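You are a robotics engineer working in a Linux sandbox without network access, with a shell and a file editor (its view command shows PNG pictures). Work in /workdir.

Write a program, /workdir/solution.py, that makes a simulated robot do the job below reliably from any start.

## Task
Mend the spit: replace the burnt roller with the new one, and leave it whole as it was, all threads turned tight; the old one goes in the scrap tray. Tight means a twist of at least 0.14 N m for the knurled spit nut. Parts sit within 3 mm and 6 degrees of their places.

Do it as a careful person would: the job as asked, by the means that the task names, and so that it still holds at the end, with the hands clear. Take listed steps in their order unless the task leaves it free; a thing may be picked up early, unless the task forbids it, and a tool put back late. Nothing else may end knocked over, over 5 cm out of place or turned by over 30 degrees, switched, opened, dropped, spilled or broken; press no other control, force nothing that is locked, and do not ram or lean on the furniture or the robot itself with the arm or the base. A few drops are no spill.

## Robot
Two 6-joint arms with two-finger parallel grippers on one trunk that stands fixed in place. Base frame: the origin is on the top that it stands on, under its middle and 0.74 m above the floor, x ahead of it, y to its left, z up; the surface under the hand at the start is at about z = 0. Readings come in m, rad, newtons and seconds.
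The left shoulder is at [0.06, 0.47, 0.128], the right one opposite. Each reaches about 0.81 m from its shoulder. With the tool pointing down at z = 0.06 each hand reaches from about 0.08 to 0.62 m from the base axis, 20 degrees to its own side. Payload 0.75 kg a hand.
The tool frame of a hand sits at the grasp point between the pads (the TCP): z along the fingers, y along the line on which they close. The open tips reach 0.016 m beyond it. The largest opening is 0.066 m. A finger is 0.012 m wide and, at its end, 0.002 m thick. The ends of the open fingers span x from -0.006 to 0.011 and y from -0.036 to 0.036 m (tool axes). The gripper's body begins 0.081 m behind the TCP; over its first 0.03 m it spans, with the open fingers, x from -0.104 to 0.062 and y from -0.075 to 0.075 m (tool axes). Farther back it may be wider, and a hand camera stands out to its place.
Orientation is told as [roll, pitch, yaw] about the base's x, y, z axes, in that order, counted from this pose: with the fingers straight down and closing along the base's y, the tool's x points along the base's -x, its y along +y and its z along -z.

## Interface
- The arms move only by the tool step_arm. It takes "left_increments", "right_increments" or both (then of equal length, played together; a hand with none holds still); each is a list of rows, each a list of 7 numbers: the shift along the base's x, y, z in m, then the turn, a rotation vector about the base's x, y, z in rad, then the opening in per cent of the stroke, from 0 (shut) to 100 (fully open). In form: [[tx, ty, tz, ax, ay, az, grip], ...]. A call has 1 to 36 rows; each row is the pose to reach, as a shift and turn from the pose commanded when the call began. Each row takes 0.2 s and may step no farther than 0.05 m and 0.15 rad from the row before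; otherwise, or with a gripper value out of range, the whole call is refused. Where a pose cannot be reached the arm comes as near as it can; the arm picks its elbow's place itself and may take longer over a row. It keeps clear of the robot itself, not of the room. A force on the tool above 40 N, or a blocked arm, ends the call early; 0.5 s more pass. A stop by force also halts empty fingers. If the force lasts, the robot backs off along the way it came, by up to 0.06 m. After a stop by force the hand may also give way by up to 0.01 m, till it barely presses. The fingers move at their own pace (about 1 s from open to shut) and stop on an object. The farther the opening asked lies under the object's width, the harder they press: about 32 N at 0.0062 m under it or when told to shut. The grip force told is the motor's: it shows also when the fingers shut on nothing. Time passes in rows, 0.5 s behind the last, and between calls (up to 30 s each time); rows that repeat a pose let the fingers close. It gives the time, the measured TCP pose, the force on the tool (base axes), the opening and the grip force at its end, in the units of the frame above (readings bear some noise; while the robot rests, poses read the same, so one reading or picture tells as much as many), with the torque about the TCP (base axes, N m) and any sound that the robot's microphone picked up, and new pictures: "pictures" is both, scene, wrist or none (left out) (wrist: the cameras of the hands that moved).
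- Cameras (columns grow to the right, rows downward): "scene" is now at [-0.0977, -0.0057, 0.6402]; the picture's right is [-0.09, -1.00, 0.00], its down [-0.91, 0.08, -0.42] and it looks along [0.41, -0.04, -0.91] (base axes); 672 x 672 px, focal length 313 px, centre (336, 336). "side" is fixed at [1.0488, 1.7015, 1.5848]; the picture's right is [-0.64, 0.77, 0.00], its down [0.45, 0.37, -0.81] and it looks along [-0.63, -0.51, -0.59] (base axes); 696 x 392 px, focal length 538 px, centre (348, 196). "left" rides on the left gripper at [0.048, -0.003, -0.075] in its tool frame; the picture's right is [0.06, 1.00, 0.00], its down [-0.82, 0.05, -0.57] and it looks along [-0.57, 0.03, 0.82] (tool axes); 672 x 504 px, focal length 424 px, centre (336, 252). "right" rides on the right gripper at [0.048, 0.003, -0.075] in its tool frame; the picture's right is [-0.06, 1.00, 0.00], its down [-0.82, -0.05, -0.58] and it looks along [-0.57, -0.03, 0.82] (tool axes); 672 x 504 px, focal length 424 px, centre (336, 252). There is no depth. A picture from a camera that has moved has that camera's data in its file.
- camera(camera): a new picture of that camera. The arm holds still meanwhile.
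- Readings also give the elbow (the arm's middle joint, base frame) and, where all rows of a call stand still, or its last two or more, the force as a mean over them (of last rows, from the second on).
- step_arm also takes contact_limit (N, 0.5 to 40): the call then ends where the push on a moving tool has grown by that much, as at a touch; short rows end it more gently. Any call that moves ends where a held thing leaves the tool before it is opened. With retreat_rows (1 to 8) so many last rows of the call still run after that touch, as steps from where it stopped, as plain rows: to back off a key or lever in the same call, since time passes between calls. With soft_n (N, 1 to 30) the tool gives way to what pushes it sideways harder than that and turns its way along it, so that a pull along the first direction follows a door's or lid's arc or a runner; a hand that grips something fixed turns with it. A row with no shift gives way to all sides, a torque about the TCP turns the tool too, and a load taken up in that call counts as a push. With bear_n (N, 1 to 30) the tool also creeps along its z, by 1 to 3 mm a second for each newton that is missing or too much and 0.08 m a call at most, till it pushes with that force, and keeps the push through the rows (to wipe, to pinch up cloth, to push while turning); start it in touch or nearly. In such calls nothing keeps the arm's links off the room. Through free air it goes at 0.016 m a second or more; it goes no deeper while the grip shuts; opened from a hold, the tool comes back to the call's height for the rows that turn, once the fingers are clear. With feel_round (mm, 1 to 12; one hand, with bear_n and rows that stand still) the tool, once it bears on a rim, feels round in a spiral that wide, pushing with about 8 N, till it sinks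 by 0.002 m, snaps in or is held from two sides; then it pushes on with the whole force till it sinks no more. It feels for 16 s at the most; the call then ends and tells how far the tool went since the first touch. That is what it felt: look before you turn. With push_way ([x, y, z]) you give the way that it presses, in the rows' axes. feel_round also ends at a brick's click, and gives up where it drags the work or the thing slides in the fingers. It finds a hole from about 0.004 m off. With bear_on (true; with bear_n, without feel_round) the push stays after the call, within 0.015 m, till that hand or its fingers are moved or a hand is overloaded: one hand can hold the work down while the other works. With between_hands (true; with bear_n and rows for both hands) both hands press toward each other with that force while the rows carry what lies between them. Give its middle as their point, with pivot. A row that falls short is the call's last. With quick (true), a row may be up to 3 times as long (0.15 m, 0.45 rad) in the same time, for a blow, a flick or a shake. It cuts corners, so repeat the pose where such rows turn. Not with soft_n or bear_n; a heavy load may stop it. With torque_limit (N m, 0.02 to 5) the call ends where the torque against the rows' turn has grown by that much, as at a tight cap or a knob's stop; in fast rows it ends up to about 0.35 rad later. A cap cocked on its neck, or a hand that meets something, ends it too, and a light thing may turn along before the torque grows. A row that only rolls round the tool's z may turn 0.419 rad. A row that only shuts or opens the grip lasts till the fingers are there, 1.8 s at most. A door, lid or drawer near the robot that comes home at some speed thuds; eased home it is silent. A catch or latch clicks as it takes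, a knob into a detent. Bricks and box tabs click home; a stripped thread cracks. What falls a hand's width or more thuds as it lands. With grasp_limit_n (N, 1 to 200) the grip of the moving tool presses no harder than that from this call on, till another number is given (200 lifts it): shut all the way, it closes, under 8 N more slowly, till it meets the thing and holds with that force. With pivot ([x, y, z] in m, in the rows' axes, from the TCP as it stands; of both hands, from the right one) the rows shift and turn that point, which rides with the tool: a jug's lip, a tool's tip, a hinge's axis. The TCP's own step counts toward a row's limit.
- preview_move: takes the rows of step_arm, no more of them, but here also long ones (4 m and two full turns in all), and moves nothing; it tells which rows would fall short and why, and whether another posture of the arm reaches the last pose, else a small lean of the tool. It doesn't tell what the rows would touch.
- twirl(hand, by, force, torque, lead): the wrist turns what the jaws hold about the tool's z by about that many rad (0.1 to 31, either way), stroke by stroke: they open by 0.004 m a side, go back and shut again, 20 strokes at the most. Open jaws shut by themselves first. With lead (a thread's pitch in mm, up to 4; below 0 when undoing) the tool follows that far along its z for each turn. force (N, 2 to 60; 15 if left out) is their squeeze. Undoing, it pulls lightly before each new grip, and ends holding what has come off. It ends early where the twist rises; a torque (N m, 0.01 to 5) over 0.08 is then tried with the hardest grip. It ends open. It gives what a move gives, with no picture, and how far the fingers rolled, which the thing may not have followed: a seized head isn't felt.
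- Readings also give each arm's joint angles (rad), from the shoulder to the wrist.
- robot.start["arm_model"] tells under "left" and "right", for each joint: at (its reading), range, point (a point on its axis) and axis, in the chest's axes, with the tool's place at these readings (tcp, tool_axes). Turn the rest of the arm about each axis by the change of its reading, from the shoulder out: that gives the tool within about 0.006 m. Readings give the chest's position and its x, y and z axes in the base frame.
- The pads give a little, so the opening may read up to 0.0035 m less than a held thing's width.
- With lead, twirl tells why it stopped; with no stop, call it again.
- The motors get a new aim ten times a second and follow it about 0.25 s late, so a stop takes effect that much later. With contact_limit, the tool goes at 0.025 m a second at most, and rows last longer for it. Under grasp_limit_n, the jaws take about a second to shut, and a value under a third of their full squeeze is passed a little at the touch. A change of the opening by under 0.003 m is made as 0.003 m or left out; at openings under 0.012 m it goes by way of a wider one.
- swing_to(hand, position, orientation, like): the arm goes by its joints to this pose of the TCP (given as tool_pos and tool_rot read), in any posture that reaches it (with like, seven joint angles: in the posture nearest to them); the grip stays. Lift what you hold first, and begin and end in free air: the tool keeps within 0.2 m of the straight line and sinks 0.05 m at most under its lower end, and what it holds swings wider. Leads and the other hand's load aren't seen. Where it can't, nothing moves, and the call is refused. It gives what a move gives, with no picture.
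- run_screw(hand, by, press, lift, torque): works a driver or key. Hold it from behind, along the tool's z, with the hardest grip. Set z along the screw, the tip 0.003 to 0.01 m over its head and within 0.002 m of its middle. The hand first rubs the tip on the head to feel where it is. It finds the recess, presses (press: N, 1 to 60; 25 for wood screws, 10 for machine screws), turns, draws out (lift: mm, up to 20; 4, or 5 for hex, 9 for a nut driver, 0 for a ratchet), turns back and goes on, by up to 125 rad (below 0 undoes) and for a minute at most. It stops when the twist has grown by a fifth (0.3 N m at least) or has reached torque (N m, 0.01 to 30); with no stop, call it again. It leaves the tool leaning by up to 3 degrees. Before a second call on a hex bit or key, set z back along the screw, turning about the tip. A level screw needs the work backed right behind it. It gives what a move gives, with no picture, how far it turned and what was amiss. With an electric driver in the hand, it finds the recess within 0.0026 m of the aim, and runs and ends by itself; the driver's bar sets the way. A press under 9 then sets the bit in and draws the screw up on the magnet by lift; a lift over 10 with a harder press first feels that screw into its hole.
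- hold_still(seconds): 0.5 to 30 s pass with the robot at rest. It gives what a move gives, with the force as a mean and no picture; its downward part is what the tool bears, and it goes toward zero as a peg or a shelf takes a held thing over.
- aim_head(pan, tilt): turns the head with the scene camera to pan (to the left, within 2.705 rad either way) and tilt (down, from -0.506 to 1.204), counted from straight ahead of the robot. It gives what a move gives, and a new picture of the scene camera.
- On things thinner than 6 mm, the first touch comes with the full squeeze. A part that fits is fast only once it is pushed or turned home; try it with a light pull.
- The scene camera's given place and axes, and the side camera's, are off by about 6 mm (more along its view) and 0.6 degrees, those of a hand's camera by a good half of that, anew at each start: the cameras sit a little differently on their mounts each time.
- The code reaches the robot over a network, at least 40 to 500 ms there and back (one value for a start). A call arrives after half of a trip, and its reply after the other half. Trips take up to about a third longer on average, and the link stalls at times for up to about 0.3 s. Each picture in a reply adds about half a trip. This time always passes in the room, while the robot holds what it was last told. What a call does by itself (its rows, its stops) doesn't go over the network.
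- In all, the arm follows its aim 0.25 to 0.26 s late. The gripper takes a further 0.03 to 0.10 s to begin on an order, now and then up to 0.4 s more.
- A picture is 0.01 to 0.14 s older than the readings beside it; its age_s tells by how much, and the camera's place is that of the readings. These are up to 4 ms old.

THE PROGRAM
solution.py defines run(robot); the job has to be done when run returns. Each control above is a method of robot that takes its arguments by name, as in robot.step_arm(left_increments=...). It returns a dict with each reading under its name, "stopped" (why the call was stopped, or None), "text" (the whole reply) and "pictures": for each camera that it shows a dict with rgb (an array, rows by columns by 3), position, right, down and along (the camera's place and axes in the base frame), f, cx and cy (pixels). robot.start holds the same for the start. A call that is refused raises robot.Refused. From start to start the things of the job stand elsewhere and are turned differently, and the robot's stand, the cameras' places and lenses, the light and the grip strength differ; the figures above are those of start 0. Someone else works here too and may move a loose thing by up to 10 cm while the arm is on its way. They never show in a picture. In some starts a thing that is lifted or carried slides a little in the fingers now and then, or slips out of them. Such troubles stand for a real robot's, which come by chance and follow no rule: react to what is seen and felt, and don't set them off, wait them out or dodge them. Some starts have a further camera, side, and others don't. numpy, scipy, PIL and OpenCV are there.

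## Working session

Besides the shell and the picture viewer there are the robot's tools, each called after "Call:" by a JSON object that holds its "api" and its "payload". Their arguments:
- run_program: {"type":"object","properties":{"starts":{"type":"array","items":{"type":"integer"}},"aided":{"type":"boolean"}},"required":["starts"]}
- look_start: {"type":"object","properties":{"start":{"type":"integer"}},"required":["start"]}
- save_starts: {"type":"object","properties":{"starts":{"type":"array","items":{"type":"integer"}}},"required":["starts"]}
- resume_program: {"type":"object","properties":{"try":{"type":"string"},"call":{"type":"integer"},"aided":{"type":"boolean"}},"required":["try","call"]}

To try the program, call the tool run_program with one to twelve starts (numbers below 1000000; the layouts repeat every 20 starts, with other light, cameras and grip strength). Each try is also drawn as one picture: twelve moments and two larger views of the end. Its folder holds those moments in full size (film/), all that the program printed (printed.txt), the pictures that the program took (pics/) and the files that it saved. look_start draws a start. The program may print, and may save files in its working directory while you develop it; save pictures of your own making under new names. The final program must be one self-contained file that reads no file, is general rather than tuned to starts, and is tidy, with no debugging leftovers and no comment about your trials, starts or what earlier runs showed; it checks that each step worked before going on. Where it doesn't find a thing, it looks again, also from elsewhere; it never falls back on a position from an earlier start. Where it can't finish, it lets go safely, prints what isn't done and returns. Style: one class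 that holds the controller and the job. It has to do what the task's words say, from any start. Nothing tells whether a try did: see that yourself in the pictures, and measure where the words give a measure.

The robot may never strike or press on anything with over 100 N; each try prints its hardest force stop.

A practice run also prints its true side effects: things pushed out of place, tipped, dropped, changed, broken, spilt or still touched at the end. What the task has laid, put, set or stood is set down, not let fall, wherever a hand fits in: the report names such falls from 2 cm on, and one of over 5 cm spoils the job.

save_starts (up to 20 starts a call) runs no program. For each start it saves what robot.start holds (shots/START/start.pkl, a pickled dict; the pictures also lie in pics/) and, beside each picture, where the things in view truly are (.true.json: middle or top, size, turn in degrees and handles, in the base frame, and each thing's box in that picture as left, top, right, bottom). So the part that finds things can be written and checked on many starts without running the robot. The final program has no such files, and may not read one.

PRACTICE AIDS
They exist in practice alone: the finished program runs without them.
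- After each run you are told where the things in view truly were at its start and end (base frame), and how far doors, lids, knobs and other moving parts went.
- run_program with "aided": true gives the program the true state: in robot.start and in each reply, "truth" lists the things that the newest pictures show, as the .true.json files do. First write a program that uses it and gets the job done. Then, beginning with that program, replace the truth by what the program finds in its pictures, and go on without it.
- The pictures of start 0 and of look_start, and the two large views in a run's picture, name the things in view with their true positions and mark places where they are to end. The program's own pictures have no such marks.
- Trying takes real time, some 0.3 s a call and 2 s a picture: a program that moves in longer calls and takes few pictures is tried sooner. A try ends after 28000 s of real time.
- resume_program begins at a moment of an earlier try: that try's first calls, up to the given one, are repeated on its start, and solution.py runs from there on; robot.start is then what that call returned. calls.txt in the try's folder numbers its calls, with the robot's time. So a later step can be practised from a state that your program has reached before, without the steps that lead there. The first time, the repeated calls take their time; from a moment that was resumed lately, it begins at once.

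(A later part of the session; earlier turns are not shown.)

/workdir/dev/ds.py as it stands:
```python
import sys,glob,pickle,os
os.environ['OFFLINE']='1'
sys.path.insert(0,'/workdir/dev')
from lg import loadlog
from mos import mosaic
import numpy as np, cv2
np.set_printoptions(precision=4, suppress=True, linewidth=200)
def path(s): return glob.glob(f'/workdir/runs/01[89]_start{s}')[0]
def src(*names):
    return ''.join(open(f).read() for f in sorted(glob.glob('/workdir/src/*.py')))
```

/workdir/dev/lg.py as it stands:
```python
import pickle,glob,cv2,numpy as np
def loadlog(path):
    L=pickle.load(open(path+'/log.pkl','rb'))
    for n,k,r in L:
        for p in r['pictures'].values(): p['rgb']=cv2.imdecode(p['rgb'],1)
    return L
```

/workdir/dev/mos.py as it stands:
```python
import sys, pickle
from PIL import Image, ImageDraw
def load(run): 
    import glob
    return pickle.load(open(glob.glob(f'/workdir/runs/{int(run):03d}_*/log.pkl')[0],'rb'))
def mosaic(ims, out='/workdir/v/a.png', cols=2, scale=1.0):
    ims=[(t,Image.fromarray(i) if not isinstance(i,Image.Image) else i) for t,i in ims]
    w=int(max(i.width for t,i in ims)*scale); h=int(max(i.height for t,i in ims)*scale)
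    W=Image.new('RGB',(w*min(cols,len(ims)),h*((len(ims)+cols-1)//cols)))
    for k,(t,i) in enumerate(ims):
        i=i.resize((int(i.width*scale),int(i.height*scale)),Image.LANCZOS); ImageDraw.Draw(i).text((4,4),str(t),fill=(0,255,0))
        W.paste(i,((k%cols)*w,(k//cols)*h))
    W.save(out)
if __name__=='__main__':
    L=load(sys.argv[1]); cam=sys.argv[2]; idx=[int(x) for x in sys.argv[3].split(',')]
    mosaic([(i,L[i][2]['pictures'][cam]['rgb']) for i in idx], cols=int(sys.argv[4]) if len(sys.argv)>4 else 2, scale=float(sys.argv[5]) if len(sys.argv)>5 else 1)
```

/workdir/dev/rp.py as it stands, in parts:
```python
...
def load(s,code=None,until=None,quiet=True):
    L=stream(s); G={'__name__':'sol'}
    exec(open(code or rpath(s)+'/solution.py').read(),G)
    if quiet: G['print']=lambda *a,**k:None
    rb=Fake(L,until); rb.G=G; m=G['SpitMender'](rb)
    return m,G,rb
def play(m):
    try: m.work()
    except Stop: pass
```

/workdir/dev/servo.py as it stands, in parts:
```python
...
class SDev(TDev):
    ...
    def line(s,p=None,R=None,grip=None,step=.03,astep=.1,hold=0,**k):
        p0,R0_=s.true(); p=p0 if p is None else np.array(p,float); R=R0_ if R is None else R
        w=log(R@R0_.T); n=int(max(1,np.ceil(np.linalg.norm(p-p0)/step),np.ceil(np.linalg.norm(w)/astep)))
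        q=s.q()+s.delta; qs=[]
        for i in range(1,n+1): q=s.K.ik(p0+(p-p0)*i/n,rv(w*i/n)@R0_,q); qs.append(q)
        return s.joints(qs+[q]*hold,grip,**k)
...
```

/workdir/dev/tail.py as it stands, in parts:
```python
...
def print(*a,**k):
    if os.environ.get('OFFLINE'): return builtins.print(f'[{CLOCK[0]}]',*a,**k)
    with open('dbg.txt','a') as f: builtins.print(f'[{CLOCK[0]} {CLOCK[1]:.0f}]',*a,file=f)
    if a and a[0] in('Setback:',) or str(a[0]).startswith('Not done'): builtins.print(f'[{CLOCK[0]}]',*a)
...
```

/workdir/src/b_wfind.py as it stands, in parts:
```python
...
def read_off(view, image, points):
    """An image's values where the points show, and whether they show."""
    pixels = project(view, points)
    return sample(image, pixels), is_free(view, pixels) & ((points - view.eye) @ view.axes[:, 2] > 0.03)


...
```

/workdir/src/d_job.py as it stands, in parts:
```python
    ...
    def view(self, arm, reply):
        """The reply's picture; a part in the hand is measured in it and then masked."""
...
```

Call:
{"api": "run_program", "payload": {"starts": [120,122,144,125,126,148,130,132,134,136,137,138]}}

```text
start 120: the program ran to its end; ended at 767 s after 346 calls; force stops 0; side effects: none; picture: runs/021_start120/film.png
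truly, at the start (base frame, m): spit stand middle [0.141, -0.096, 0.03], turned 69.0 degrees; spit spindle middle [0.141, -0.096, 0.121], turned 69.0 degrees; large roller middle [0.141, -0.096, 0.109], turned 69.0 degrees; new roller middle [0.124, 0.163, 0.026], turned 50.0 degrees; small roller middle [0.141, -0.096, 0.173], turned 69.0 degrees; end disc middle [0.141, -0.096, 0.193], turned 69.0 degrees; knurled spit nut middle [0.141, -0.096, 0.205], turned 69.0 degrees; spit end cap middle [0.141, -0.096, 0.225], turned 69.0 degrees; burnt roller middle [0.141, -0.096, 0.141], turned 69.0 degrees; cone spit scrap top [0.27, 0.128, 0.004], turned 51.0 degrees
truly, at the end (base frame, m): spit stand middle [0.141, -0.096, 0.03], turned 69.0 degrees; spit spindle middle [0.141, -0.096, 0.121], turned 66.0 degrees; large roller middle [0.141, -0.096, 0.109], turned 66.0 degrees; new roller middle [0.141, -0.096, 0.141], turned 131.0 degrees; small roller middle [0.141, -0.096, 0.173], turned 47.0 degrees; end disc middle [0.141, -0.096, 0.193], turned 49.0 degrees; knurled spit nut middle [0.141, -0.096, 0.205], turned 152.0 degrees; spit end cap middle [0.141, -0.096, 0.225], turned 48.0 degrees; burnt roller middle [0.274, 0.13, 0.02], turned -19.0 degrees; cone spit scrap top [0.27, 0.128, 0.004], turned 51.0 degrees
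[131] Setback: the scrap tray isn't where it was
[190] Setback: the new roller has left the fingers
[222] Setback: the small roller has left the fingers

start 122: the program ran to its end; ended at 627 s after 288 calls; force stops 0; side effects: none; picture: runs/021_start122/film.png
truly, at the start (base frame, m): spit stand middle [0.187, -0.041, 0.03], turned -37.0 degrees; spit spindle middle [0.187, -0.041, 0.121], turned -37.0 degrees; large roller middle [0.187, -0.041, 0.109], turned -37.0 degrees; new roller middle [0.466, -0.172, 0.022], turned -79.0 degrees; small roller middle [0.187, -0.041, 0.173], turned -37.0 degrees; end disc middle [0.187, -0.041, 0.193], turned -37.0 degrees; knurled spit nut middle [0.187, -0.041, 0.205], turned -37.0 degrees; spit end cap middle [0.187, -0.041, 0.225], turned -37.0 degrees; burnt roller middle [0.187, -0.041, 0.141], turned -37.0 degrees; cone spit scrap top [0.312, -0.313, 0.004], turned -35.0 degrees; scrap tray middle [0.312, -0.313, 0.018], turned -35.0 degrees; roller board middle [0.382, -0.17, 0.01], turned -45.0 degrees; cone spit leaflet middle [0.322, 0.143, 0.133], turned -43.0 degrees
truly, at the end (base frame, m): spit stand middle [0.187, -0.041, 0.03], turned -37.0 degrees; spit spindle middle [0.187, -0.041, 0.121], turned -41.0 degrees; large roller middle [0.187, -0.041, 0.109], turned -42.0 degrees; new roller middle [0.187, -0.041, 0.141], turned -7.0 degrees; small roller middle [0.187, -0.041, 0.173], turned -45.0 degrees; end disc middle [0.187, -0.041, 0.193], turned -48.0 degrees; knurled spit nut middle [0.187, -0.041, 0.205], turned 66.0 degrees; spit end cap middle [0.187, -0.041, 0.225], turned -25.0 degrees; burnt roller middle [0.312, -0.308, 0.02], turned -82.0 degrees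; cone spit scrap top [0.312, -0.313, 0.004], turned -35.0 degrees; scrap tray middle [0.312, -0.313, 0.018], turned -35.0 degrees; cone spit leaflet middle [0.322, 0.143, 0.133], turned -43.0 degrees

start 144: the program ran to its end; ended at 502 s after 230 calls; force stops 0; side effects: cone spit burnt is still touched; picture: runs/021_start144/film.png
truly, at the start (base frame, m): spit stand middle [0.202, -0.003, 0.03], turned 0.0 degrees; spit spindle middle [0.202, -0.003, 0.121], turned 0.0 degrees; large roller middle [0.202, -0.003, 0.109], turned 0.0 degrees; new roller middle [0.224, 0.246, 0.026], turned 26.0 degrees; small roller middle [0.202, -0.003, 0.173], turned 0.0 degrees; end disc middle [0.202, -0.003, 0.193], turned 0.0 degrees; knurled spit nut middle [0.202, -0.003, 0.205], turned 0.0 degrees; spit end cap middle [0.202, -0.003, 0.225], turned 0.0 degrees; burnt roller middle [0.202, -0.003, 0.141], turned 0.0 degrees; cone spit scrap top [0.318, 0.177, 0.004], turned 45.0 degrees; scrap tray middle [0.318, 0.177, 0.018], turned 45.0 degrees; roller board middle [0.175, 0.24, 0.01], turned 69.0 degrees
truly, at the end (base frame, m): spit stand middle [0.202, -0.003, 0.03], turned 0.0 degrees; spit spindle middle [0.202, -0.002, 0.121], turned 1.0 degrees; large roller middle [0.202, -0.002, 0.109], turned 1.0 degrees; new roller middle [0.224, 0.246, 0.026], turned 26.0 degrees; small roller middle [0.26, -0.118, 0.016], turned -28.0 degrees; end disc middle [0.295, -0.189, 0.004], turned -27.0 degrees; knurled spit nut middle [0.333, -0.094, 0.007], turned 77.0 degrees; burnt roller middle [0.285, 0.145, 0.13], turned -28.0 degrees; cone spit scrap top [0.318, 0.177, 0.004], turned 45.0 degrees; scrap tray middle [0.318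, 0.177, 0.018], turned 45.0 degrees; roller board middle [0.175, 0.24, 0.01], turned 69.0 degrees; heater guard middle [0.316, 0.168, -0.17], turned 45.0 degrees; plate board middle [0.223, 0.145, -0.177], turned 45.0 degrees; cone spit leaflet middle [-0.152, 0.137, 0.133], turned 40.0 degrees
[141] Setback: the scrap tray isn't where it was
[160] Setback: the scrap tray isn't where it was
[177] Setback: the scrap tray isn't where it was
[195] Setback: the scrap tray isn't where it was
[212] Setback: the scrap tray isn't where it was
[230] Setback: the scrap tray isn't where it was

start 125: the program ran to its end; ended at 593 s after 287 calls; force stops 0; side effects: none; picture: runs/021_start125/film.png
truly, at the start (base frame, m): spit stand middle [0.195, -0.008, 0.03], turned -3.0 degrees; spit spindle middle [0.195, -0.008, 0.121], turned -3.0 degrees; large roller middle [0.195, -0.008, 0.109], turned -3.0 degrees; new roller middle [0.15, 0.299, 0.026], turned -46.0 degrees; small roller middle [0.195, -0.008, 0.173], turned -3.0 degrees; end disc middle [0.195, -0.008, 0.193], turned -3.0 degrees; knurled spit nut middle [0.195, -0.008, 0.205], turned -3.0 degrees; spit end cap middle [0.195, -0.008, 0.225], turned -3.0 degrees; burnt roller middle [0.195, -0.008, 0.141], turned -3.0 degrees; cone spit scrap top [0.331, 0.234, 0.004], turned 45.0 degrees; scrap tray middle [0.331, 0.234, 0.018], turned 45.0 degrees; roller board middle [0.176, 0.261, 0.01], turned 44.0 degrees
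truly, at the end (base frame, m): spit stand middle [0.195, -0.008, 0.03], turned -3.0 degrees; spit spindle middle [0.195, -0.008, 0.121], turned -7.0 degrees; large roller middle [0.195, -0.008, 0.109], turned -8.0 degrees; new roller middle [0.195, -0.008, 0.141], turned -110.0 degrees; small roller middle [0.195, -0.008, 0.173], turned -9.0 degrees; end disc middle [0.195, -0.009, 0.193], turned -6.0 degrees; knurled spit nut middle [0.195, -0.008, 0.205], turned 168.0 degrees; spit end cap middle [0.195, -0.008, 0.225], turned 57.0 degrees; burnt roller middle [0.329, 0.224, 0.02], turned 42.0 degrees; cone spit scrap top [0.331, 0.234, 0.004], turned 45.0 degrees; scrap tray middle [0.331, 0.234, 0.018], turned 45.0 degrees; roller board middle [0.176, 0.261, 0.01], turned 44.0 degrees

start 126: the program ran to its end; ended at 572 s after 273 calls; force stops 0; side effects: none; picture: runs/021_start126/film.png
truly, at the start (base frame, m): spit stand middle [0.134, 0.11, 0.03], turned 34.0 degrees; spit spindle middle [0.134, 0.11, 0.121], turned 34.0 degrees; large roller middle [0.134, 0.11, 0.109], turned 34.0 degrees; new roller middle [0.182, 0.305, 0.026], turned 161.0 degrees; small roller middle [0.134, 0.11, 0.173], turned 34.0 degrees; end disc middle [0.134, 0.11, 0.193], turned 34.0 degrees; knurled spit nut middle [0.134, 0.11, 0.205], turned 34.0 degrees; spit end cap middle [0.134, 0.11, 0.225], turned 34.0 degrees; burnt roller middle [0.134, 0.11, 0.141], turned 34.0 degrees; cone spit scrap top [0.352, 0.227, 0.004], turned 45.0 degrees; roller board middle [0.195, 0.273, 0.01], turned 38.0 degrees; scrap tray middle [0.352, 0.227, 0.018], turned 45.0 degrees
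truly, at the end (base frame, m): spit stand middle [0.134, 0.11, 0.03], turned 34.0 degrees; spit spindle middle [0.134, 0.11, 0.121], turned 31.0 degrees; large roller middle [0.134, 0.11, 0.109], turned 31.0 degrees; new roller middle [0.134, 0.111, 0.141], turned 142.0 degrees; small roller middle [0.134, 0.111, 0.173], turned 62.0 degrees; end disc middle [0.134, 0.11, 0.193], turned 71.0 degrees; knurled spit nut middle [0.134, 0.11, 0.205], turned 164.0 degrees; spit end cap middle [0.134, 0.11, 0.225], turned 65.0 degrees; burnt roller middle [0.357, 0.221, 0.02], turned 141.0 degrees; cone spit scrap top [0.352, 0.227, 0.004], turned 45.0 degrees; roller board middle [0.195, 0.273, 0.01], turned 38.0 degrees; scrap tray middle [0.352, 0.227, 0.018], turned 45.0 degrees

start 148: the program ran to its end; ended at 553 s after 283 calls; force stops 0; side effects: none; picture: runs/021_start148/film.png
truly, at the start (base frame, m): spit stand middle [0.308, -0.064, 0.03], turned -15.0 degrees; spit spindle middle [0.308, -0.064, 0.121], turned -15.0 degrees; large roller middle [0.308, -0.064, 0.109], turned -15.0 degrees; new roller middle [0.434, -0.265, 0.026], turned -94.0 degrees; small roller middle [0.308, -0.064, 0.173], turned -15.0 degrees; end disc middle [0.308, -0.064, 0.193], turned -15.0 degrees; knurled spit nut middle [0.308, -0.064, 0.205], turned -15.0 degrees; spit end cap middle [0.308, -0.064, 0.225], turned -15.0 degrees; burnt roller middle [0.308, -0.064, 0.141], turned -15.0 degrees; cone spit scrap top [0.256, -0.294, 0.004], turned -96.0 degrees; scrap tray middle [0.256, -0.294, 0.018], turned -96.0 degrees; green t-shirt middle [0.291, 0.633, 0.032], its own corners (two of the hem, then the upper outer ends) [[0.296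, 0.554, 0.001], [0.287, 0.626, 0.001], [0.389, 0.682, 0.001], [0.214, 0.578, 0.001]], the middle of its top edge [0.313, 0.717, 0.005], 20% lying open; roller board middle [0.389, -0.276, 0.01], turned -90.0 degrees
truly, at the end (base frame, m): spit stand middle [0.308, -0.064, 0.03], turned -15.0 degrees; spit spindle middle [0.308, -0.064, 0.121], turned -19.0 degrees; large roller middle [0.308, -0.064, 0.109], turned -20.0 degrees; new roller middle [0.308, -0.064, 0.141], turned -68.0 degrees; small roller middle [0.308, -0.064, 0.173], turned -138.0 degrees; end disc middle [0.308, -0.065, 0.193], turned 39.0 degrees; knurled spit nut middle [0.308, -0.064, 0.205], turned -9.0 degrees; spit end cap middle [0.308, -0.064, 0.225], turned 46.0 degrees; burnt roller middle [0.256, -0.288, 0.02], turned -29.0 degrees; cone spit scrap top [0.256, -0.294, 0.004], turned -96.0 degrees; green t-shirt middle [0.291, 0.633, 0.032], its own corners (two of the hem, then the upper outer ends) [[0.296, 0.554, 0.001], [0.287, 0.626, 0.001], [0.389, 0.682, 0.001], [0.214, 0.578, 0.001]], the middle of its top edge [0.313, 0.717, 0.005], 20% lying open; scrap tray middle [0.256, -0.294, 0.018], turned -96.0 degrees; roller board middle [0.389, -0.276, 0.01], turned -90.0 degrees

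start 130: the program ran to its end; ended at 487 s after 231 calls; force stops 0; side effects: cone spit burnt is still touched; picture: runs/021_start130/film.png
truly, at the start (base frame, m): spit stand middle [0.117, -0.088, 0.03], turned 54.0 degrees; spit spindle middle [0.117, -0.088, 0.121], turned 54.0 degrees; large roller middle [0.117, -0.088, 0.109], turned 54.0 degrees; new roller middle [0.117, 0.216, 0.023], turned 81.0 degrees; small roller middle [0.117, -0.088, 0.173], turned 54.0 degrees; end disc middle [0.117, -0.088, 0.193], turned 54.0 degrees; knurled spit nut middle [0.117, -0.088, 0.205], turned 54.0 degrees; spit end cap middle [0.117, -0.088, 0.225], turned 54.0 degrees; burnt roller middle [0.117, -0.088, 0.141], turned 54.0 degrees; cone spit scrap top [0.256, 0.113, 0.004], turned 46.0 degrees
truly, at the end (base frame, m): spit stand middle [0.117, -0.088, 0.03], turned 54.0 degrees; spit spindle middle [0.117, -0.088, 0.121], turned 54.0 degrees; large roller middle [0.117, -0.089, 0.109], turned 54.0 degrees; new roller middle [0.117, 0.216, 0.023], turned 81.0 degrees; small roller middle [0.312, -0.213, 0.016], turned -36.0 degrees; end disc middle [0.131, -0.238, 0.004], turned 42.0 degrees; knurled spit nut middle [0.27, -0.119, 0.007], turned 109.0 degrees; spit end cap middle [0.21, -0.215, 0.012], turned -22.0 degrees; burnt roller middle [0.204, 0.101, 0.119], turned -10.0 degrees; cone spit scrap top [0.256, 0.113, 0.004], turned 46.0 degrees; scrap tray middle [0.256, 0.113, 0.018], turned 46.0 degrees; roller board middle [0.105, 0.146, 0.01], turned 47.0 degrees; lever board middle [0.014, 0.354, -0.178], turned 45.0 degrees
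[133] Setback: the scrap tray isn't where it was
[152] Setback: the scrap tray isn't where it was
[172] Setback: the scrap tray isn't where it was
[192] Setback: the scrap tray isn't where it was
[211] Setback: the scrap tray isn't where it was
[231] Setback: the scrap tray isn't where it was

start 132: the program ran to its end; ended at 651 s after 310 calls; force stops 0; side effects: none; picture: runs/021_start132/film.png
truly, at the start (base frame, m): spit stand middle [0.159, -0.063, 0.03], turned 50.0 degrees; spit spindle middle [0.159, -0.063, 0.121], turned 50.0 degrees; large roller middle [0.159, -0.063, 0.109], turned 50.0 degrees; new roller middle [0.138, 0.273, 0.026], turned 26.0 degrees; small roller middle [0.159, -0.063, 0.173], turned 50.0 degrees; end disc middle [0.159, -0.063, 0.193], turned 50.0 degrees; knurled spit nut middle [0.159, -0.063, 0.205], turned 50.0 degrees; spit end cap middle [0.159, -0.063, 0.225], turned 50.0 degrees; burnt roller middle [0.159, -0.063, 0.141], turned 50.0 degrees; cone spit scrap top [0.319, 0.181, 0.004], turned 55.0 degrees; roller board middle [0.157, 0.245, 0.01], turned 76.0 degrees; scrap tray middle [0.319, 0.181, 0.018], turned 55.0 degrees
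truly, at the end (base frame, m): spit stand middle [0.159, -0.063, 0.03], turned 50.0 degrees; spit spindle middle [0.159, -0.063, 0.121], turned 47.0 degrees; large roller middle [0.159, -0.063, 0.109], turned 46.0 degrees; new roller middle [0.159, -0.063, 0.141], turned -70.0 degrees; small roller middle [0.159, -0.063, 0.173], turned 47.0 degrees; end disc middle [0.159, -0.063, 0.193], turned 65.0 degrees; knurled spit nut middle [0.159, -0.063, 0.205], turned -179.0 degrees; spit end cap middle [0.159, -0.063, 0.225], turned 52.0 degrees; burnt roller middle [0.321, 0.181, 0.02], turned 22.0 degrees; cone spit scrap top [0.319, 0.181, 0.004], turned 55.0 degrees; roller board middle [0.157, 0.245, 0.01], turned 76.0 degrees
[143] Setback: the scrap tray isn't where it was

start 134: the program ran to its end; ended at 562 s after 275 calls; force stops 0; side effects: none; picture: runs/021_start134/film.png
truly, at the start (base frame, m): spit stand middle [0.143, -0.1, 0.03], turned 77.0 degrees; spit spindle middle [0.143, -0.1, 0.121], turned 77.0 degrees; large roller middle [0.143, -0.1, 0.109], turned 77.0 degrees; new roller middle [0.077, 0.22, 0.023], turned 27.0 degrees; small roller middle [0.143, -0.1, 0.173], turned 77.0 degrees; end disc middle [0.143, -0.1, 0.193], turned 77.0 degrees; knurled spit nut middle [0.143, -0.1, 0.205], turned 77.0 degrees; spit end cap middle [0.143, -0.1, 0.225], turned 77.0 degrees; burnt roller middle [0.143, -0.1, 0.141], turned 77.0 degrees; cone spit scrap top [0.23, 0.087, 0.004], turned 50.0 degrees
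truly, at the end (base frame, m): spit stand middle [0.143, -0.1, 0.03], turned 77.0 degrees; spit spindle middle [0.143, -0.1, 0.121], turned 74.0 degrees; large roller middle [0.143, -0.1, 0.109], turned 74.0 degrees; new roller middle [0.143, -0.1, 0.141], turned 172.0 degrees; small roller middle [0.143, -0.1, 0.173], turned 31.0 degrees; end disc middle [0.143, -0.1, 0.193], turned 32.0 degrees; knurled spit nut middle [0.143, -0.1, 0.205], turned 134.0 degrees; spit end cap middle [0.143, -0.1, 0.225], turned 2.0 degrees; burnt roller middle [0.23, 0.087, 0.02], turned 79.0 degrees; cone spit scrap top [0.23, 0.088, 0.004], turned 50.0 degrees

start 136: the program ran to its end; ended at 527 s after 226 calls; force stops 0; side effects: cone spit burnt is still touched; picture: runs/021_start136/film.png
truly, at the start (base frame, m): spit stand middle [0.168, 0.129, 0.03], turned 82.0 degrees; spit spindle middle [0.168, 0.129, 0.121], turned 82.0 degrees; large roller middle [0.168, 0.129, 0.109], turned 82.0 degrees; new roller middle [0.301, 0.305, 0.023], turned 63.0 degrees; small roller middle [0.168, 0.129, 0.173], turned 82.0 degrees; end disc middle [0.168, 0.129, 0.193], turned 82.0 degrees; knurled spit nut middle [0.168, 0.129, 0.205], turned 82.0 degrees; spit end cap middle [0.168, 0.129, 0.225], turned 82.0 degrees; burnt roller middle [0.168, 0.129, 0.141], turned 82.0 degrees; cone spit scrap top [0.402, 0.255, 0.004], turned 51.0 degrees; roller board middle [0.256, 0.35, 0.01], turned 60.0 degrees; scrap tray middle [0.402, 0.255, 0.018], turned 51.0 degrees
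truly, at the end (base frame, m): spit stand middle [0.168, 0.129, 0.03], turned 82.0 degrees; spit spindle middle [0.168, 0.129, 0.121], turned 82.0 degrees; large roller middle [0.167, 0.129, 0.109], turned 82.0 degrees; new roller middle [0.301, 0.305, 0.023], turned 63.0 degrees; small roller middle [0.252, 0.23, 0.016], turned -173.0 degrees; end disc middle [0.293, 0.169, 0.004], turned -157.0 degrees; knurled spit nut middle [0.192, 0.266, 0.007], turned -119.0 degrees; spit end cap middle [0.317, 0.091, 0.012], turned 98.0 degrees; burnt roller middle [0.37, 0.205, 0.127], turned 131.0 degrees; cone spit scrap top [0.402, 0.255, 0.004], turned 51.0 degrees; scrap tray middle [0.402, 0.255, 0.018], turned 51.0 degrees; roller board middle [0.256, 0.35, 0.01], turned 60.0 degrees; pivot pin middle [0.191, 0.467, -0.168], turned 45.0 degrees
[134] Setback: the scrap tray isn't where it was
[152] Setback: the scrap tray isn't where it was
[170] Setback: the scrap tray isn't where it was
[189] Setback: the scrap tray isn't where it was
[207] Setback: the scrap tray isn't where it was
[226] Setback: the scrap tray isn't where it was

start 137: the program ran to its end; ended at 671 s after 322 calls; force stops 0; side effects: none; picture: runs/021_start137/film.png
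truly, at the start (base frame, m): spit stand middle [0.157, -0.075, 0.03], turned 121.0 degrees; spit spindle middle [0.157, -0.075, 0.121], turned 121.0 degrees; large roller middle [0.157, -0.075, 0.109], turned 121.0 degrees; new roller middle [0.154, 0.255, 0.026], turned 74.0 degrees; small roller middle [0.157, -0.075, 0.173], turned 121.0 degrees; end disc middle [0.157, -0.075, 0.193], turned 121.0 degrees; knurled spit nut middle [0.157, -0.075, 0.205], turned 121.0 degrees; spit end cap middle [0.157, -0.075, 0.225], turned 121.0 degrees; burnt roller middle [0.157, -0.075, 0.141], turned 121.0 degrees; cone spit scrap top [0.318, 0.177, 0.004], turned 45.0 degrees; roller board middle [0.186, 0.232, 0.01], turned 51.0 degrees; scrap tray middle [0.318, 0.177, 0.018], turned 45.0 degrees
truly, at the end (base frame, m): spit stand middle [0.157, -0.074, 0.03], turned 121.0 degrees; spit spindle middle [0.157, -0.074, 0.121], turned 117.0 degrees; large roller middle [0.157, -0.075, 0.109], turned 117.0 degrees; new roller middle [0.157, -0.075, 0.141], turned -25.0 degrees; small roller middle [0.157, -0.075, 0.173], turned 102.0 degrees; end disc middle [0.157, -0.075, 0.193], turned 102.0 degrees; knurled spit nut middle [0.157, -0.074, 0.205], turned 120.0 degrees; spit end cap middle [0.157, -0.074, 0.225], turned 110.0 degrees; burnt roller middle [0.321, 0.18, 0.02], turned 17.0 degrees; cone spit scrap top [0.318, 0.177, 0.004], turned 45.0 degrees; roller board middle [0.186, 0.232, 0.01], turned 51.0 degrees
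[143] Setback: the scrap tray isn't where it was
[155] Setback: the burnt roller isn't where it was

start 138: the program ran to its end; ended at 725 s after 302 calls; force stops 0; side effects: none; picture: runs/021_start138/film.png
truly, at the start (base frame, m): spit stand middle [0.127, -0.126, 0.03], turned 52.0 degrees; spit spindle middle [0.127, -0.126, 0.121], turned 52.0 degrees; large roller middle [0.127, -0.126, 0.109], turned 52.0 degrees; new roller middle [0.085, 0.115, 0.026], turned 161.0 degrees; small roller middle [0.127, -0.126, 0.173], turned 52.0 degrees; end disc middle [0.127, -0.126, 0.193], turned 52.0 degrees; knurled spit nut middle [0.127, -0.126, 0.205], turned 52.0 degrees; spit end cap middle [0.127, -0.126, 0.225], turned 52.0 degrees; burnt roller middle [0.127, -0.126, 0.141], turned 52.0 degrees; cone spit scrap top [0.271, 0.122, 0.004], turned 63.0 degrees
truly, at the end (base frame, m): spit stand middle [0.127, -0.126, 0.03], turned 52.0 degrees; spit spindle middle [0.127, -0.126, 0.121], turned 48.0 degrees; large roller middle [0.128, -0.126, 0.109], turned 48.0 degrees; new roller middle [0.127, -0.126, 0.141], turned -143.0 degrees; small roller middle [0.127, -0.126, 0.173], turned 7.0 degrees; end disc middle [0.127, -0.126, 0.193], turned -73.0 degrees; knurled spit nut middle [0.127, -0.126, 0.205], turned 103.0 degrees; spit end cap middle [0.127, -0.126, 0.225], turned 6.0 degrees; burnt roller middle [0.27, 0.123, 0.02], turned 32.0 degrees; cone spit scrap top [0.271, 0.122, 0.004], turned 63.0 degrees
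[191] Setback: the fingers haven't got the disc
[194] Setback: the disc isn't where it was
```

```bash
cd /workdir; grep -h "shows red" runs/021_*/dbg.txt | awk '{printf "%.2f/%.2f ", $5,$6}'; echo; grep -h "shows wood" runs/021_*/dbg.txt | awk '{printf "%.2f/%.2f ", $5,$6}'; echo; grep -h "anchor" runs/021_*/dbg.txt | grep -v "^\[[123] " | head -12; cd dev; cat > t22.py <<'E'
from rp import *
ims=[]
for s,n in ((144,141),(130,133),(136,134),(120,131),(132,143),(137,155)):
    m,G,rb=load(s,until=n); last=[]
    shows=m.shows; view=m.view
    def spy(v,c,marks): last[:]=v,c,marks; return shows(v,c,marks)
    def spy2(a,r): v=view(a,r); last[:]=v,'red',np.zeros((1,1,3)); return v
    m.shows=spy; m.view=spy2; play(m); v,c,marks=last
    im=v.rgb.copy(); col=G['coloured'](v,c)>0; im[col]=im[col]//2+np.uint8([0,0,127])
    sh,seen=G['read_off'](v,G['coloured'](v,c),marks)
    for p,a,b in zip(G['project'](v,marks).reshape(-1,2),sh.ravel(),seen.ravel()): cv2.circle(im,tuple(p.astype(int)),3,(255,255,255) if not b else (0,255,0) if a>.5 else (255,255,0),-1)
    ims.append(im)
cv2.imwrite('/workdir/v/a.png',np.vstack([np.hstack(ims[:3]),np.hstack(ims[3:])])[...,::-1])
E
python t22.py
```

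```text
0.77/0.81 1.00/0.81 1.00/1.00 1.00/0.69 1.00/0.75 1.00/0.77 1.00/1.00 0.89/0.73 1.00/0.75 0.74/0.75 0.73/0.77 0.66/0.85 0.63/0.83 0.36/0.81 0.64/0.75 0.81/0.73 0.88/0.73 1.00/1.00 1.00/0.79 1.00/0.81 0.75/0.79 0.82/0.81 0.76/0.79 0.76/0.79 0.78/0.79 0.82/0.83 0.82/0.71 0.86/0.75 1.00/1.00 0.98/0.85 1.00/1.00 0.75/0.75 0.74/0.71 0.69/0.73 0.64/0.81 0.73/0.71 0.70/0.73 1.00/0.83 1.00/0.75 
1.00/0.92 0.67/0.94 0.95/0.85 0.90/0.83 0.86/0.90 0.36/0.92 0.69/0.96 1.00/0.98 0.98/0.90 1.00/0.92 1.00/0.92 0.89/0.98 0.73/0.94 1.00/0.98 0.40/1.00 0.97/0.94 0.96/0.94 0.99/0.96 0.90/0.88 1.00/1.00 1.00/0.94 0.99/1.00 1.00/0.98 0.93/0.94 0.95/0.90 0.95/0.90 0.96/0.94 0.98/0.90 0.35/0.90 0.66/0.92 0.99/0.94 0.73/0.94 0.98/1.00 0.46/0.81 0.91/0.94 0.42/0.94 0.96/0.94 1.00/0.94 0.58/0.98 0.96/0.92 1.00/0.96 1.00/0.90 1.00/0.88 0.96/0.94 0.99/0.96 0.99/0.94 1.00/0.96 1.00/0.96 1.00/0.94 1.00/1.00 0.73/1.00 0.79/0.90 0.73/0.94 0.99/0.98 1.00/0.94 0.97/0.81 0.86/0.92 0.79/0.79 1.00/0.96 0.87/1.00 0.98/1.00 1.00/0.94 0.76/0.94 0.78/0.94 1.00/0.92 1.00/0.83 1.00/0.85 1.00/0.88 1.00/0.85 0.99/0.90 1.00/0.98 1.00/1.00 0.95/0.92 0.48/1.00 
[6 11]    anchor [-0.42 -0.    0.    0.01 -0.01  1.58]
[191 434]    anchor [-0.05  0.31 -0.73 -2.02  0.68  1.44]
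[223 506]    anchor [0. 0. 0. 0. 0. 0.]
[319 717]    anchor [-2.53  0.2  -0.24  0.14  0.4  -2.51]
[327 732]    anchor [-0.71 -0.27  0.42  0.89 -0.6  -0.82]
[6 11]    anchor [ 0.01 -0.    0.01 -0.01  1.   -0.99]
[259 569]    anchor [ 0.06  0.66 -0.98 -0.61  1.03 -8.  ]
[266 583]    anchor [ 0.   -0.02  0.03 -0.01 -0.04 -1.  ]
[256 542]    anchor [ 0.95 -0.27  0.11 -1.7  -0.58 -3.31]
[266 556]    anchor [ 0.43  1.09 -0.1  -0.8  -0.4  -0.68]
[247 528]    anchor [ 0.15 -0.49  0.57  0.34 -0.47 -2.85]
[254 538]    anchor [-0.48 -0.68  0.77  1.39 -1.34 -4.62]
```

View /workdir/v/a.png

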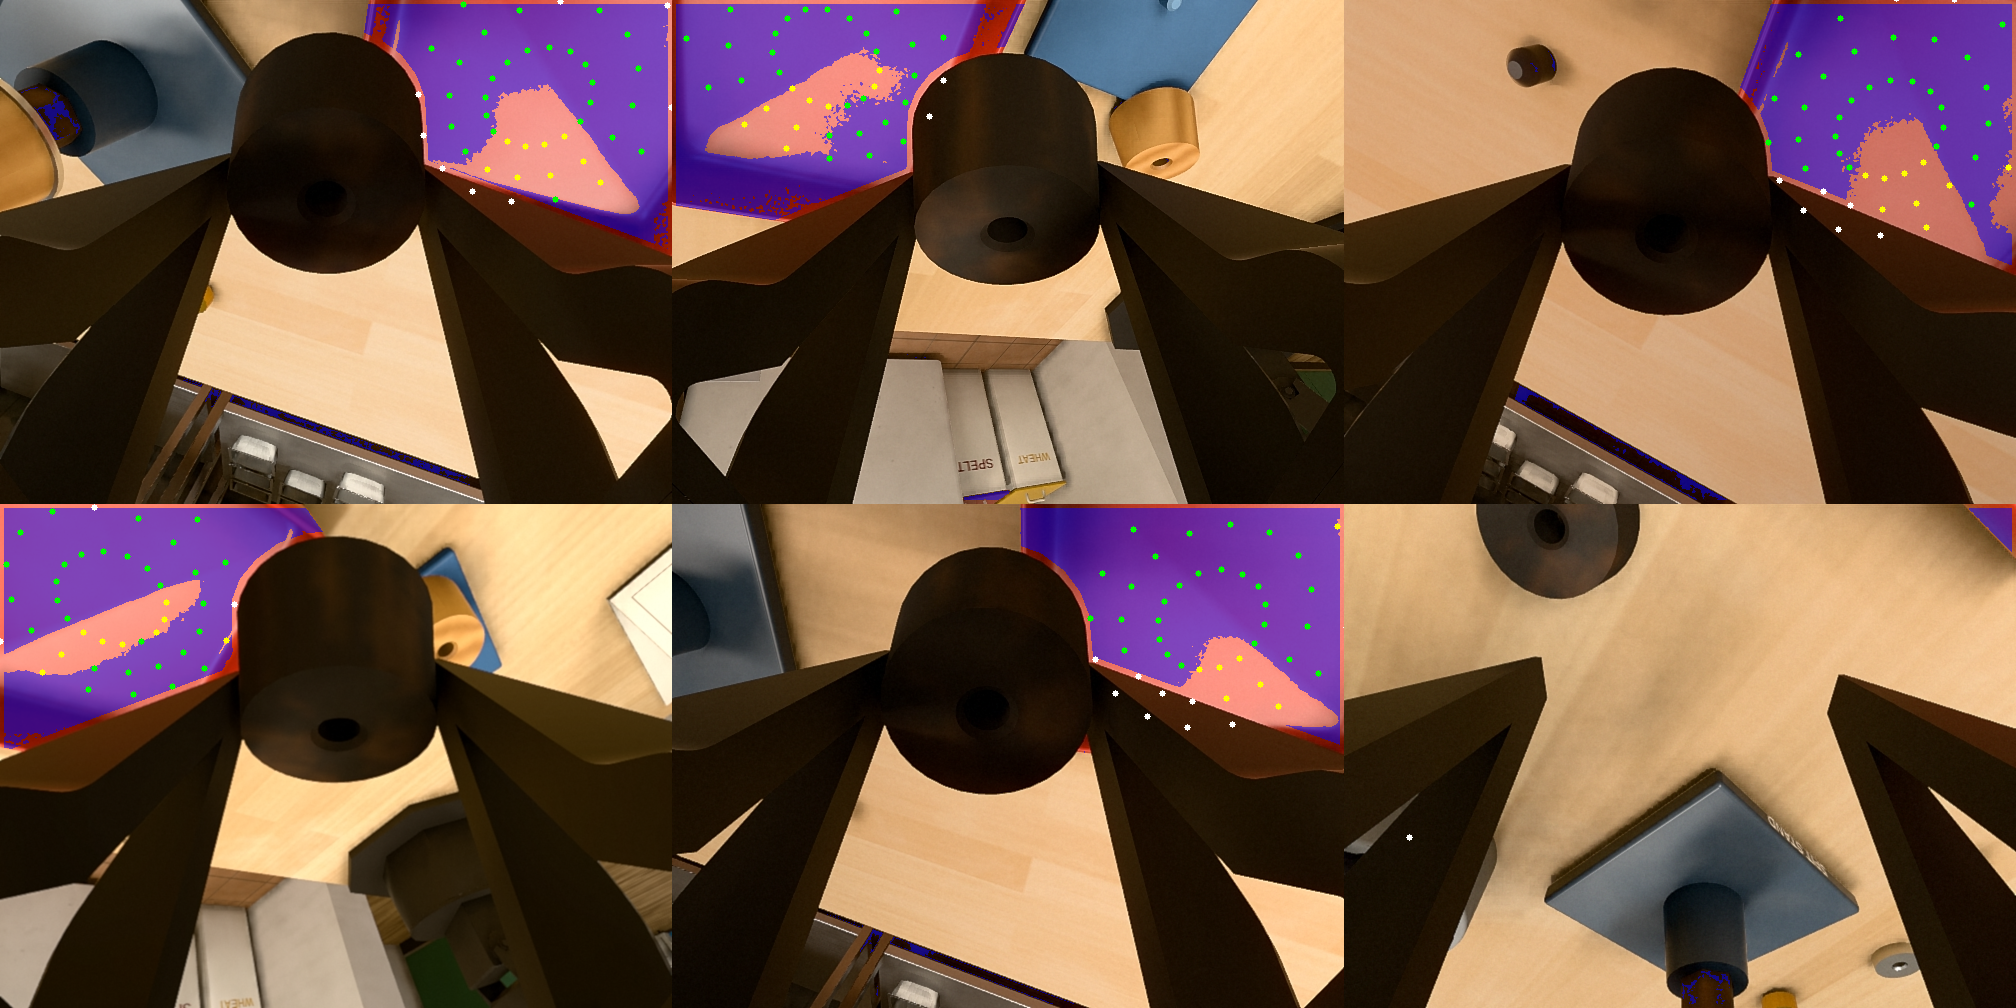

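```bash
cd /workdir/dev; cat > coll.py <<'E'
"""replay runs and keep the views by caller"""
from rp import *
for s in sys.argv[1:]:
    m,G,rb=load(s); out=[]
    def slim(v): return dict({k:x for k,x in vars(v).items() if k not in('arm','lab','tints')},wood=v.arm.wood)
    shows=m.shows
    def spy(v,c,marks): out.append(dict(kind=c,n=rb.n,v=slim(v),marks=marks)); return shows(v,c,marks)
    m.shows=spy; play(m); pickle.dump(out,open(f'/tmp/sh{s}.pkl','wb'))
E
(python coll.py 120 122 144 125 126 148 & python coll.py 130 132 134 136 137 138; wait)
cat > t23.py <<'E'
from ds import *
exec(src()); import builtins; print=builtins.print
def full(d):
    v=Record(**d); c=cv2.GaussianBlur(v.rgb.astype(np.float32),(0,0),.8); v.lab=cv2.cvtColor(c/255,cv2.COLOR_RGB2Lab); v.tints=np.log(c+8)@np.float32([[1/3,1,0],[1/3,-1,1],[1/3,0,-1]]); v.arm=Record(wood=v.wood); return v
T={'red':[],'wood':[]}
for f in glob.glob('/tmp/sh1*.pkl'):
    for o in pickle.load(open(f,'rb')):
        v=full(o['v']); t,seen=read_off(v,v.tints,o['marks']); T[o['kind']].append(t[seen]-v.wood)
im=np.full((700,1400,3),255,np.uint8)
for k,c in(('red',(0,0,255)),('wood',(0,140,0))):
    t=np.concatenate(T[k]); print(k,np.percentile(t,[0.2,1,5,50,95,99,99.8],axis=0).T)
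    for b,r,y in t:
        cv2.circle(im,(int(200+r*300),int(450-y*400)),1,c,-1); cv2.circle(im,(int(900+r*300),int(250-b*250)),1,c,-1)
for x in(200,900):
    for r in np.arange(0,1.5,.1): cv2.line(im,(int(x+r*300),0),(int(x+r*300),700),(200,200,200),1)
cv2.line(im,(0,450),(700,450),(0,0,0)); cv2.line(im,(700,250),(1400,250),(0,0,0))
cv2.imwrite('/workdir/v/a.png',im)
E
python t23.py
```

```text
red [[-1.9732 -1.0424 -0.7061 -0.2104 -0.0569 -0.0166 -0.01  ]
 [ 0.2282  0.2375  0.2691  0.4117  0.7994  0.9351  1.5202]
 [-0.2252 -0.2236 -0.2167 -0.1746  0.0301  0.233   0.5206]]
wood [[-0.8248 -0.6539 -0.4771 -0.1058  0.0536  0.0853  0.1054]
 [-0.1129 -0.0436 -0.0165  0.014   0.0524  0.074   0.0883]
 [-0.0425 -0.0343 -0.0158  0.0296  0.1357  0.2257  0.3083]]Traceback (most recent call last):
  File "/workdir/dev/coll.py", line 8, in <module>
    m.shows=spy; play(m); pickle.dump(out,open(f'/tmp/sh{s}.pkl','wb'))
                 ~~~~^^^
  File "/workdir/dev/rp.py", line 37, in play
    try: m.work()
         ~~~~~~^^
  File "<string>", line 1410, in work
  File "<string>", line 1399, in clear_hands
  File "<string>", line 1181, in park
  File "<string>", line 898, in look_at
  File "<string>", line 895, in look_from
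  File "<string>", line 834, in travel
  File "<string>", line 821, in follow
  File "<string>", line 884, in view
KeyError: 'right'
```

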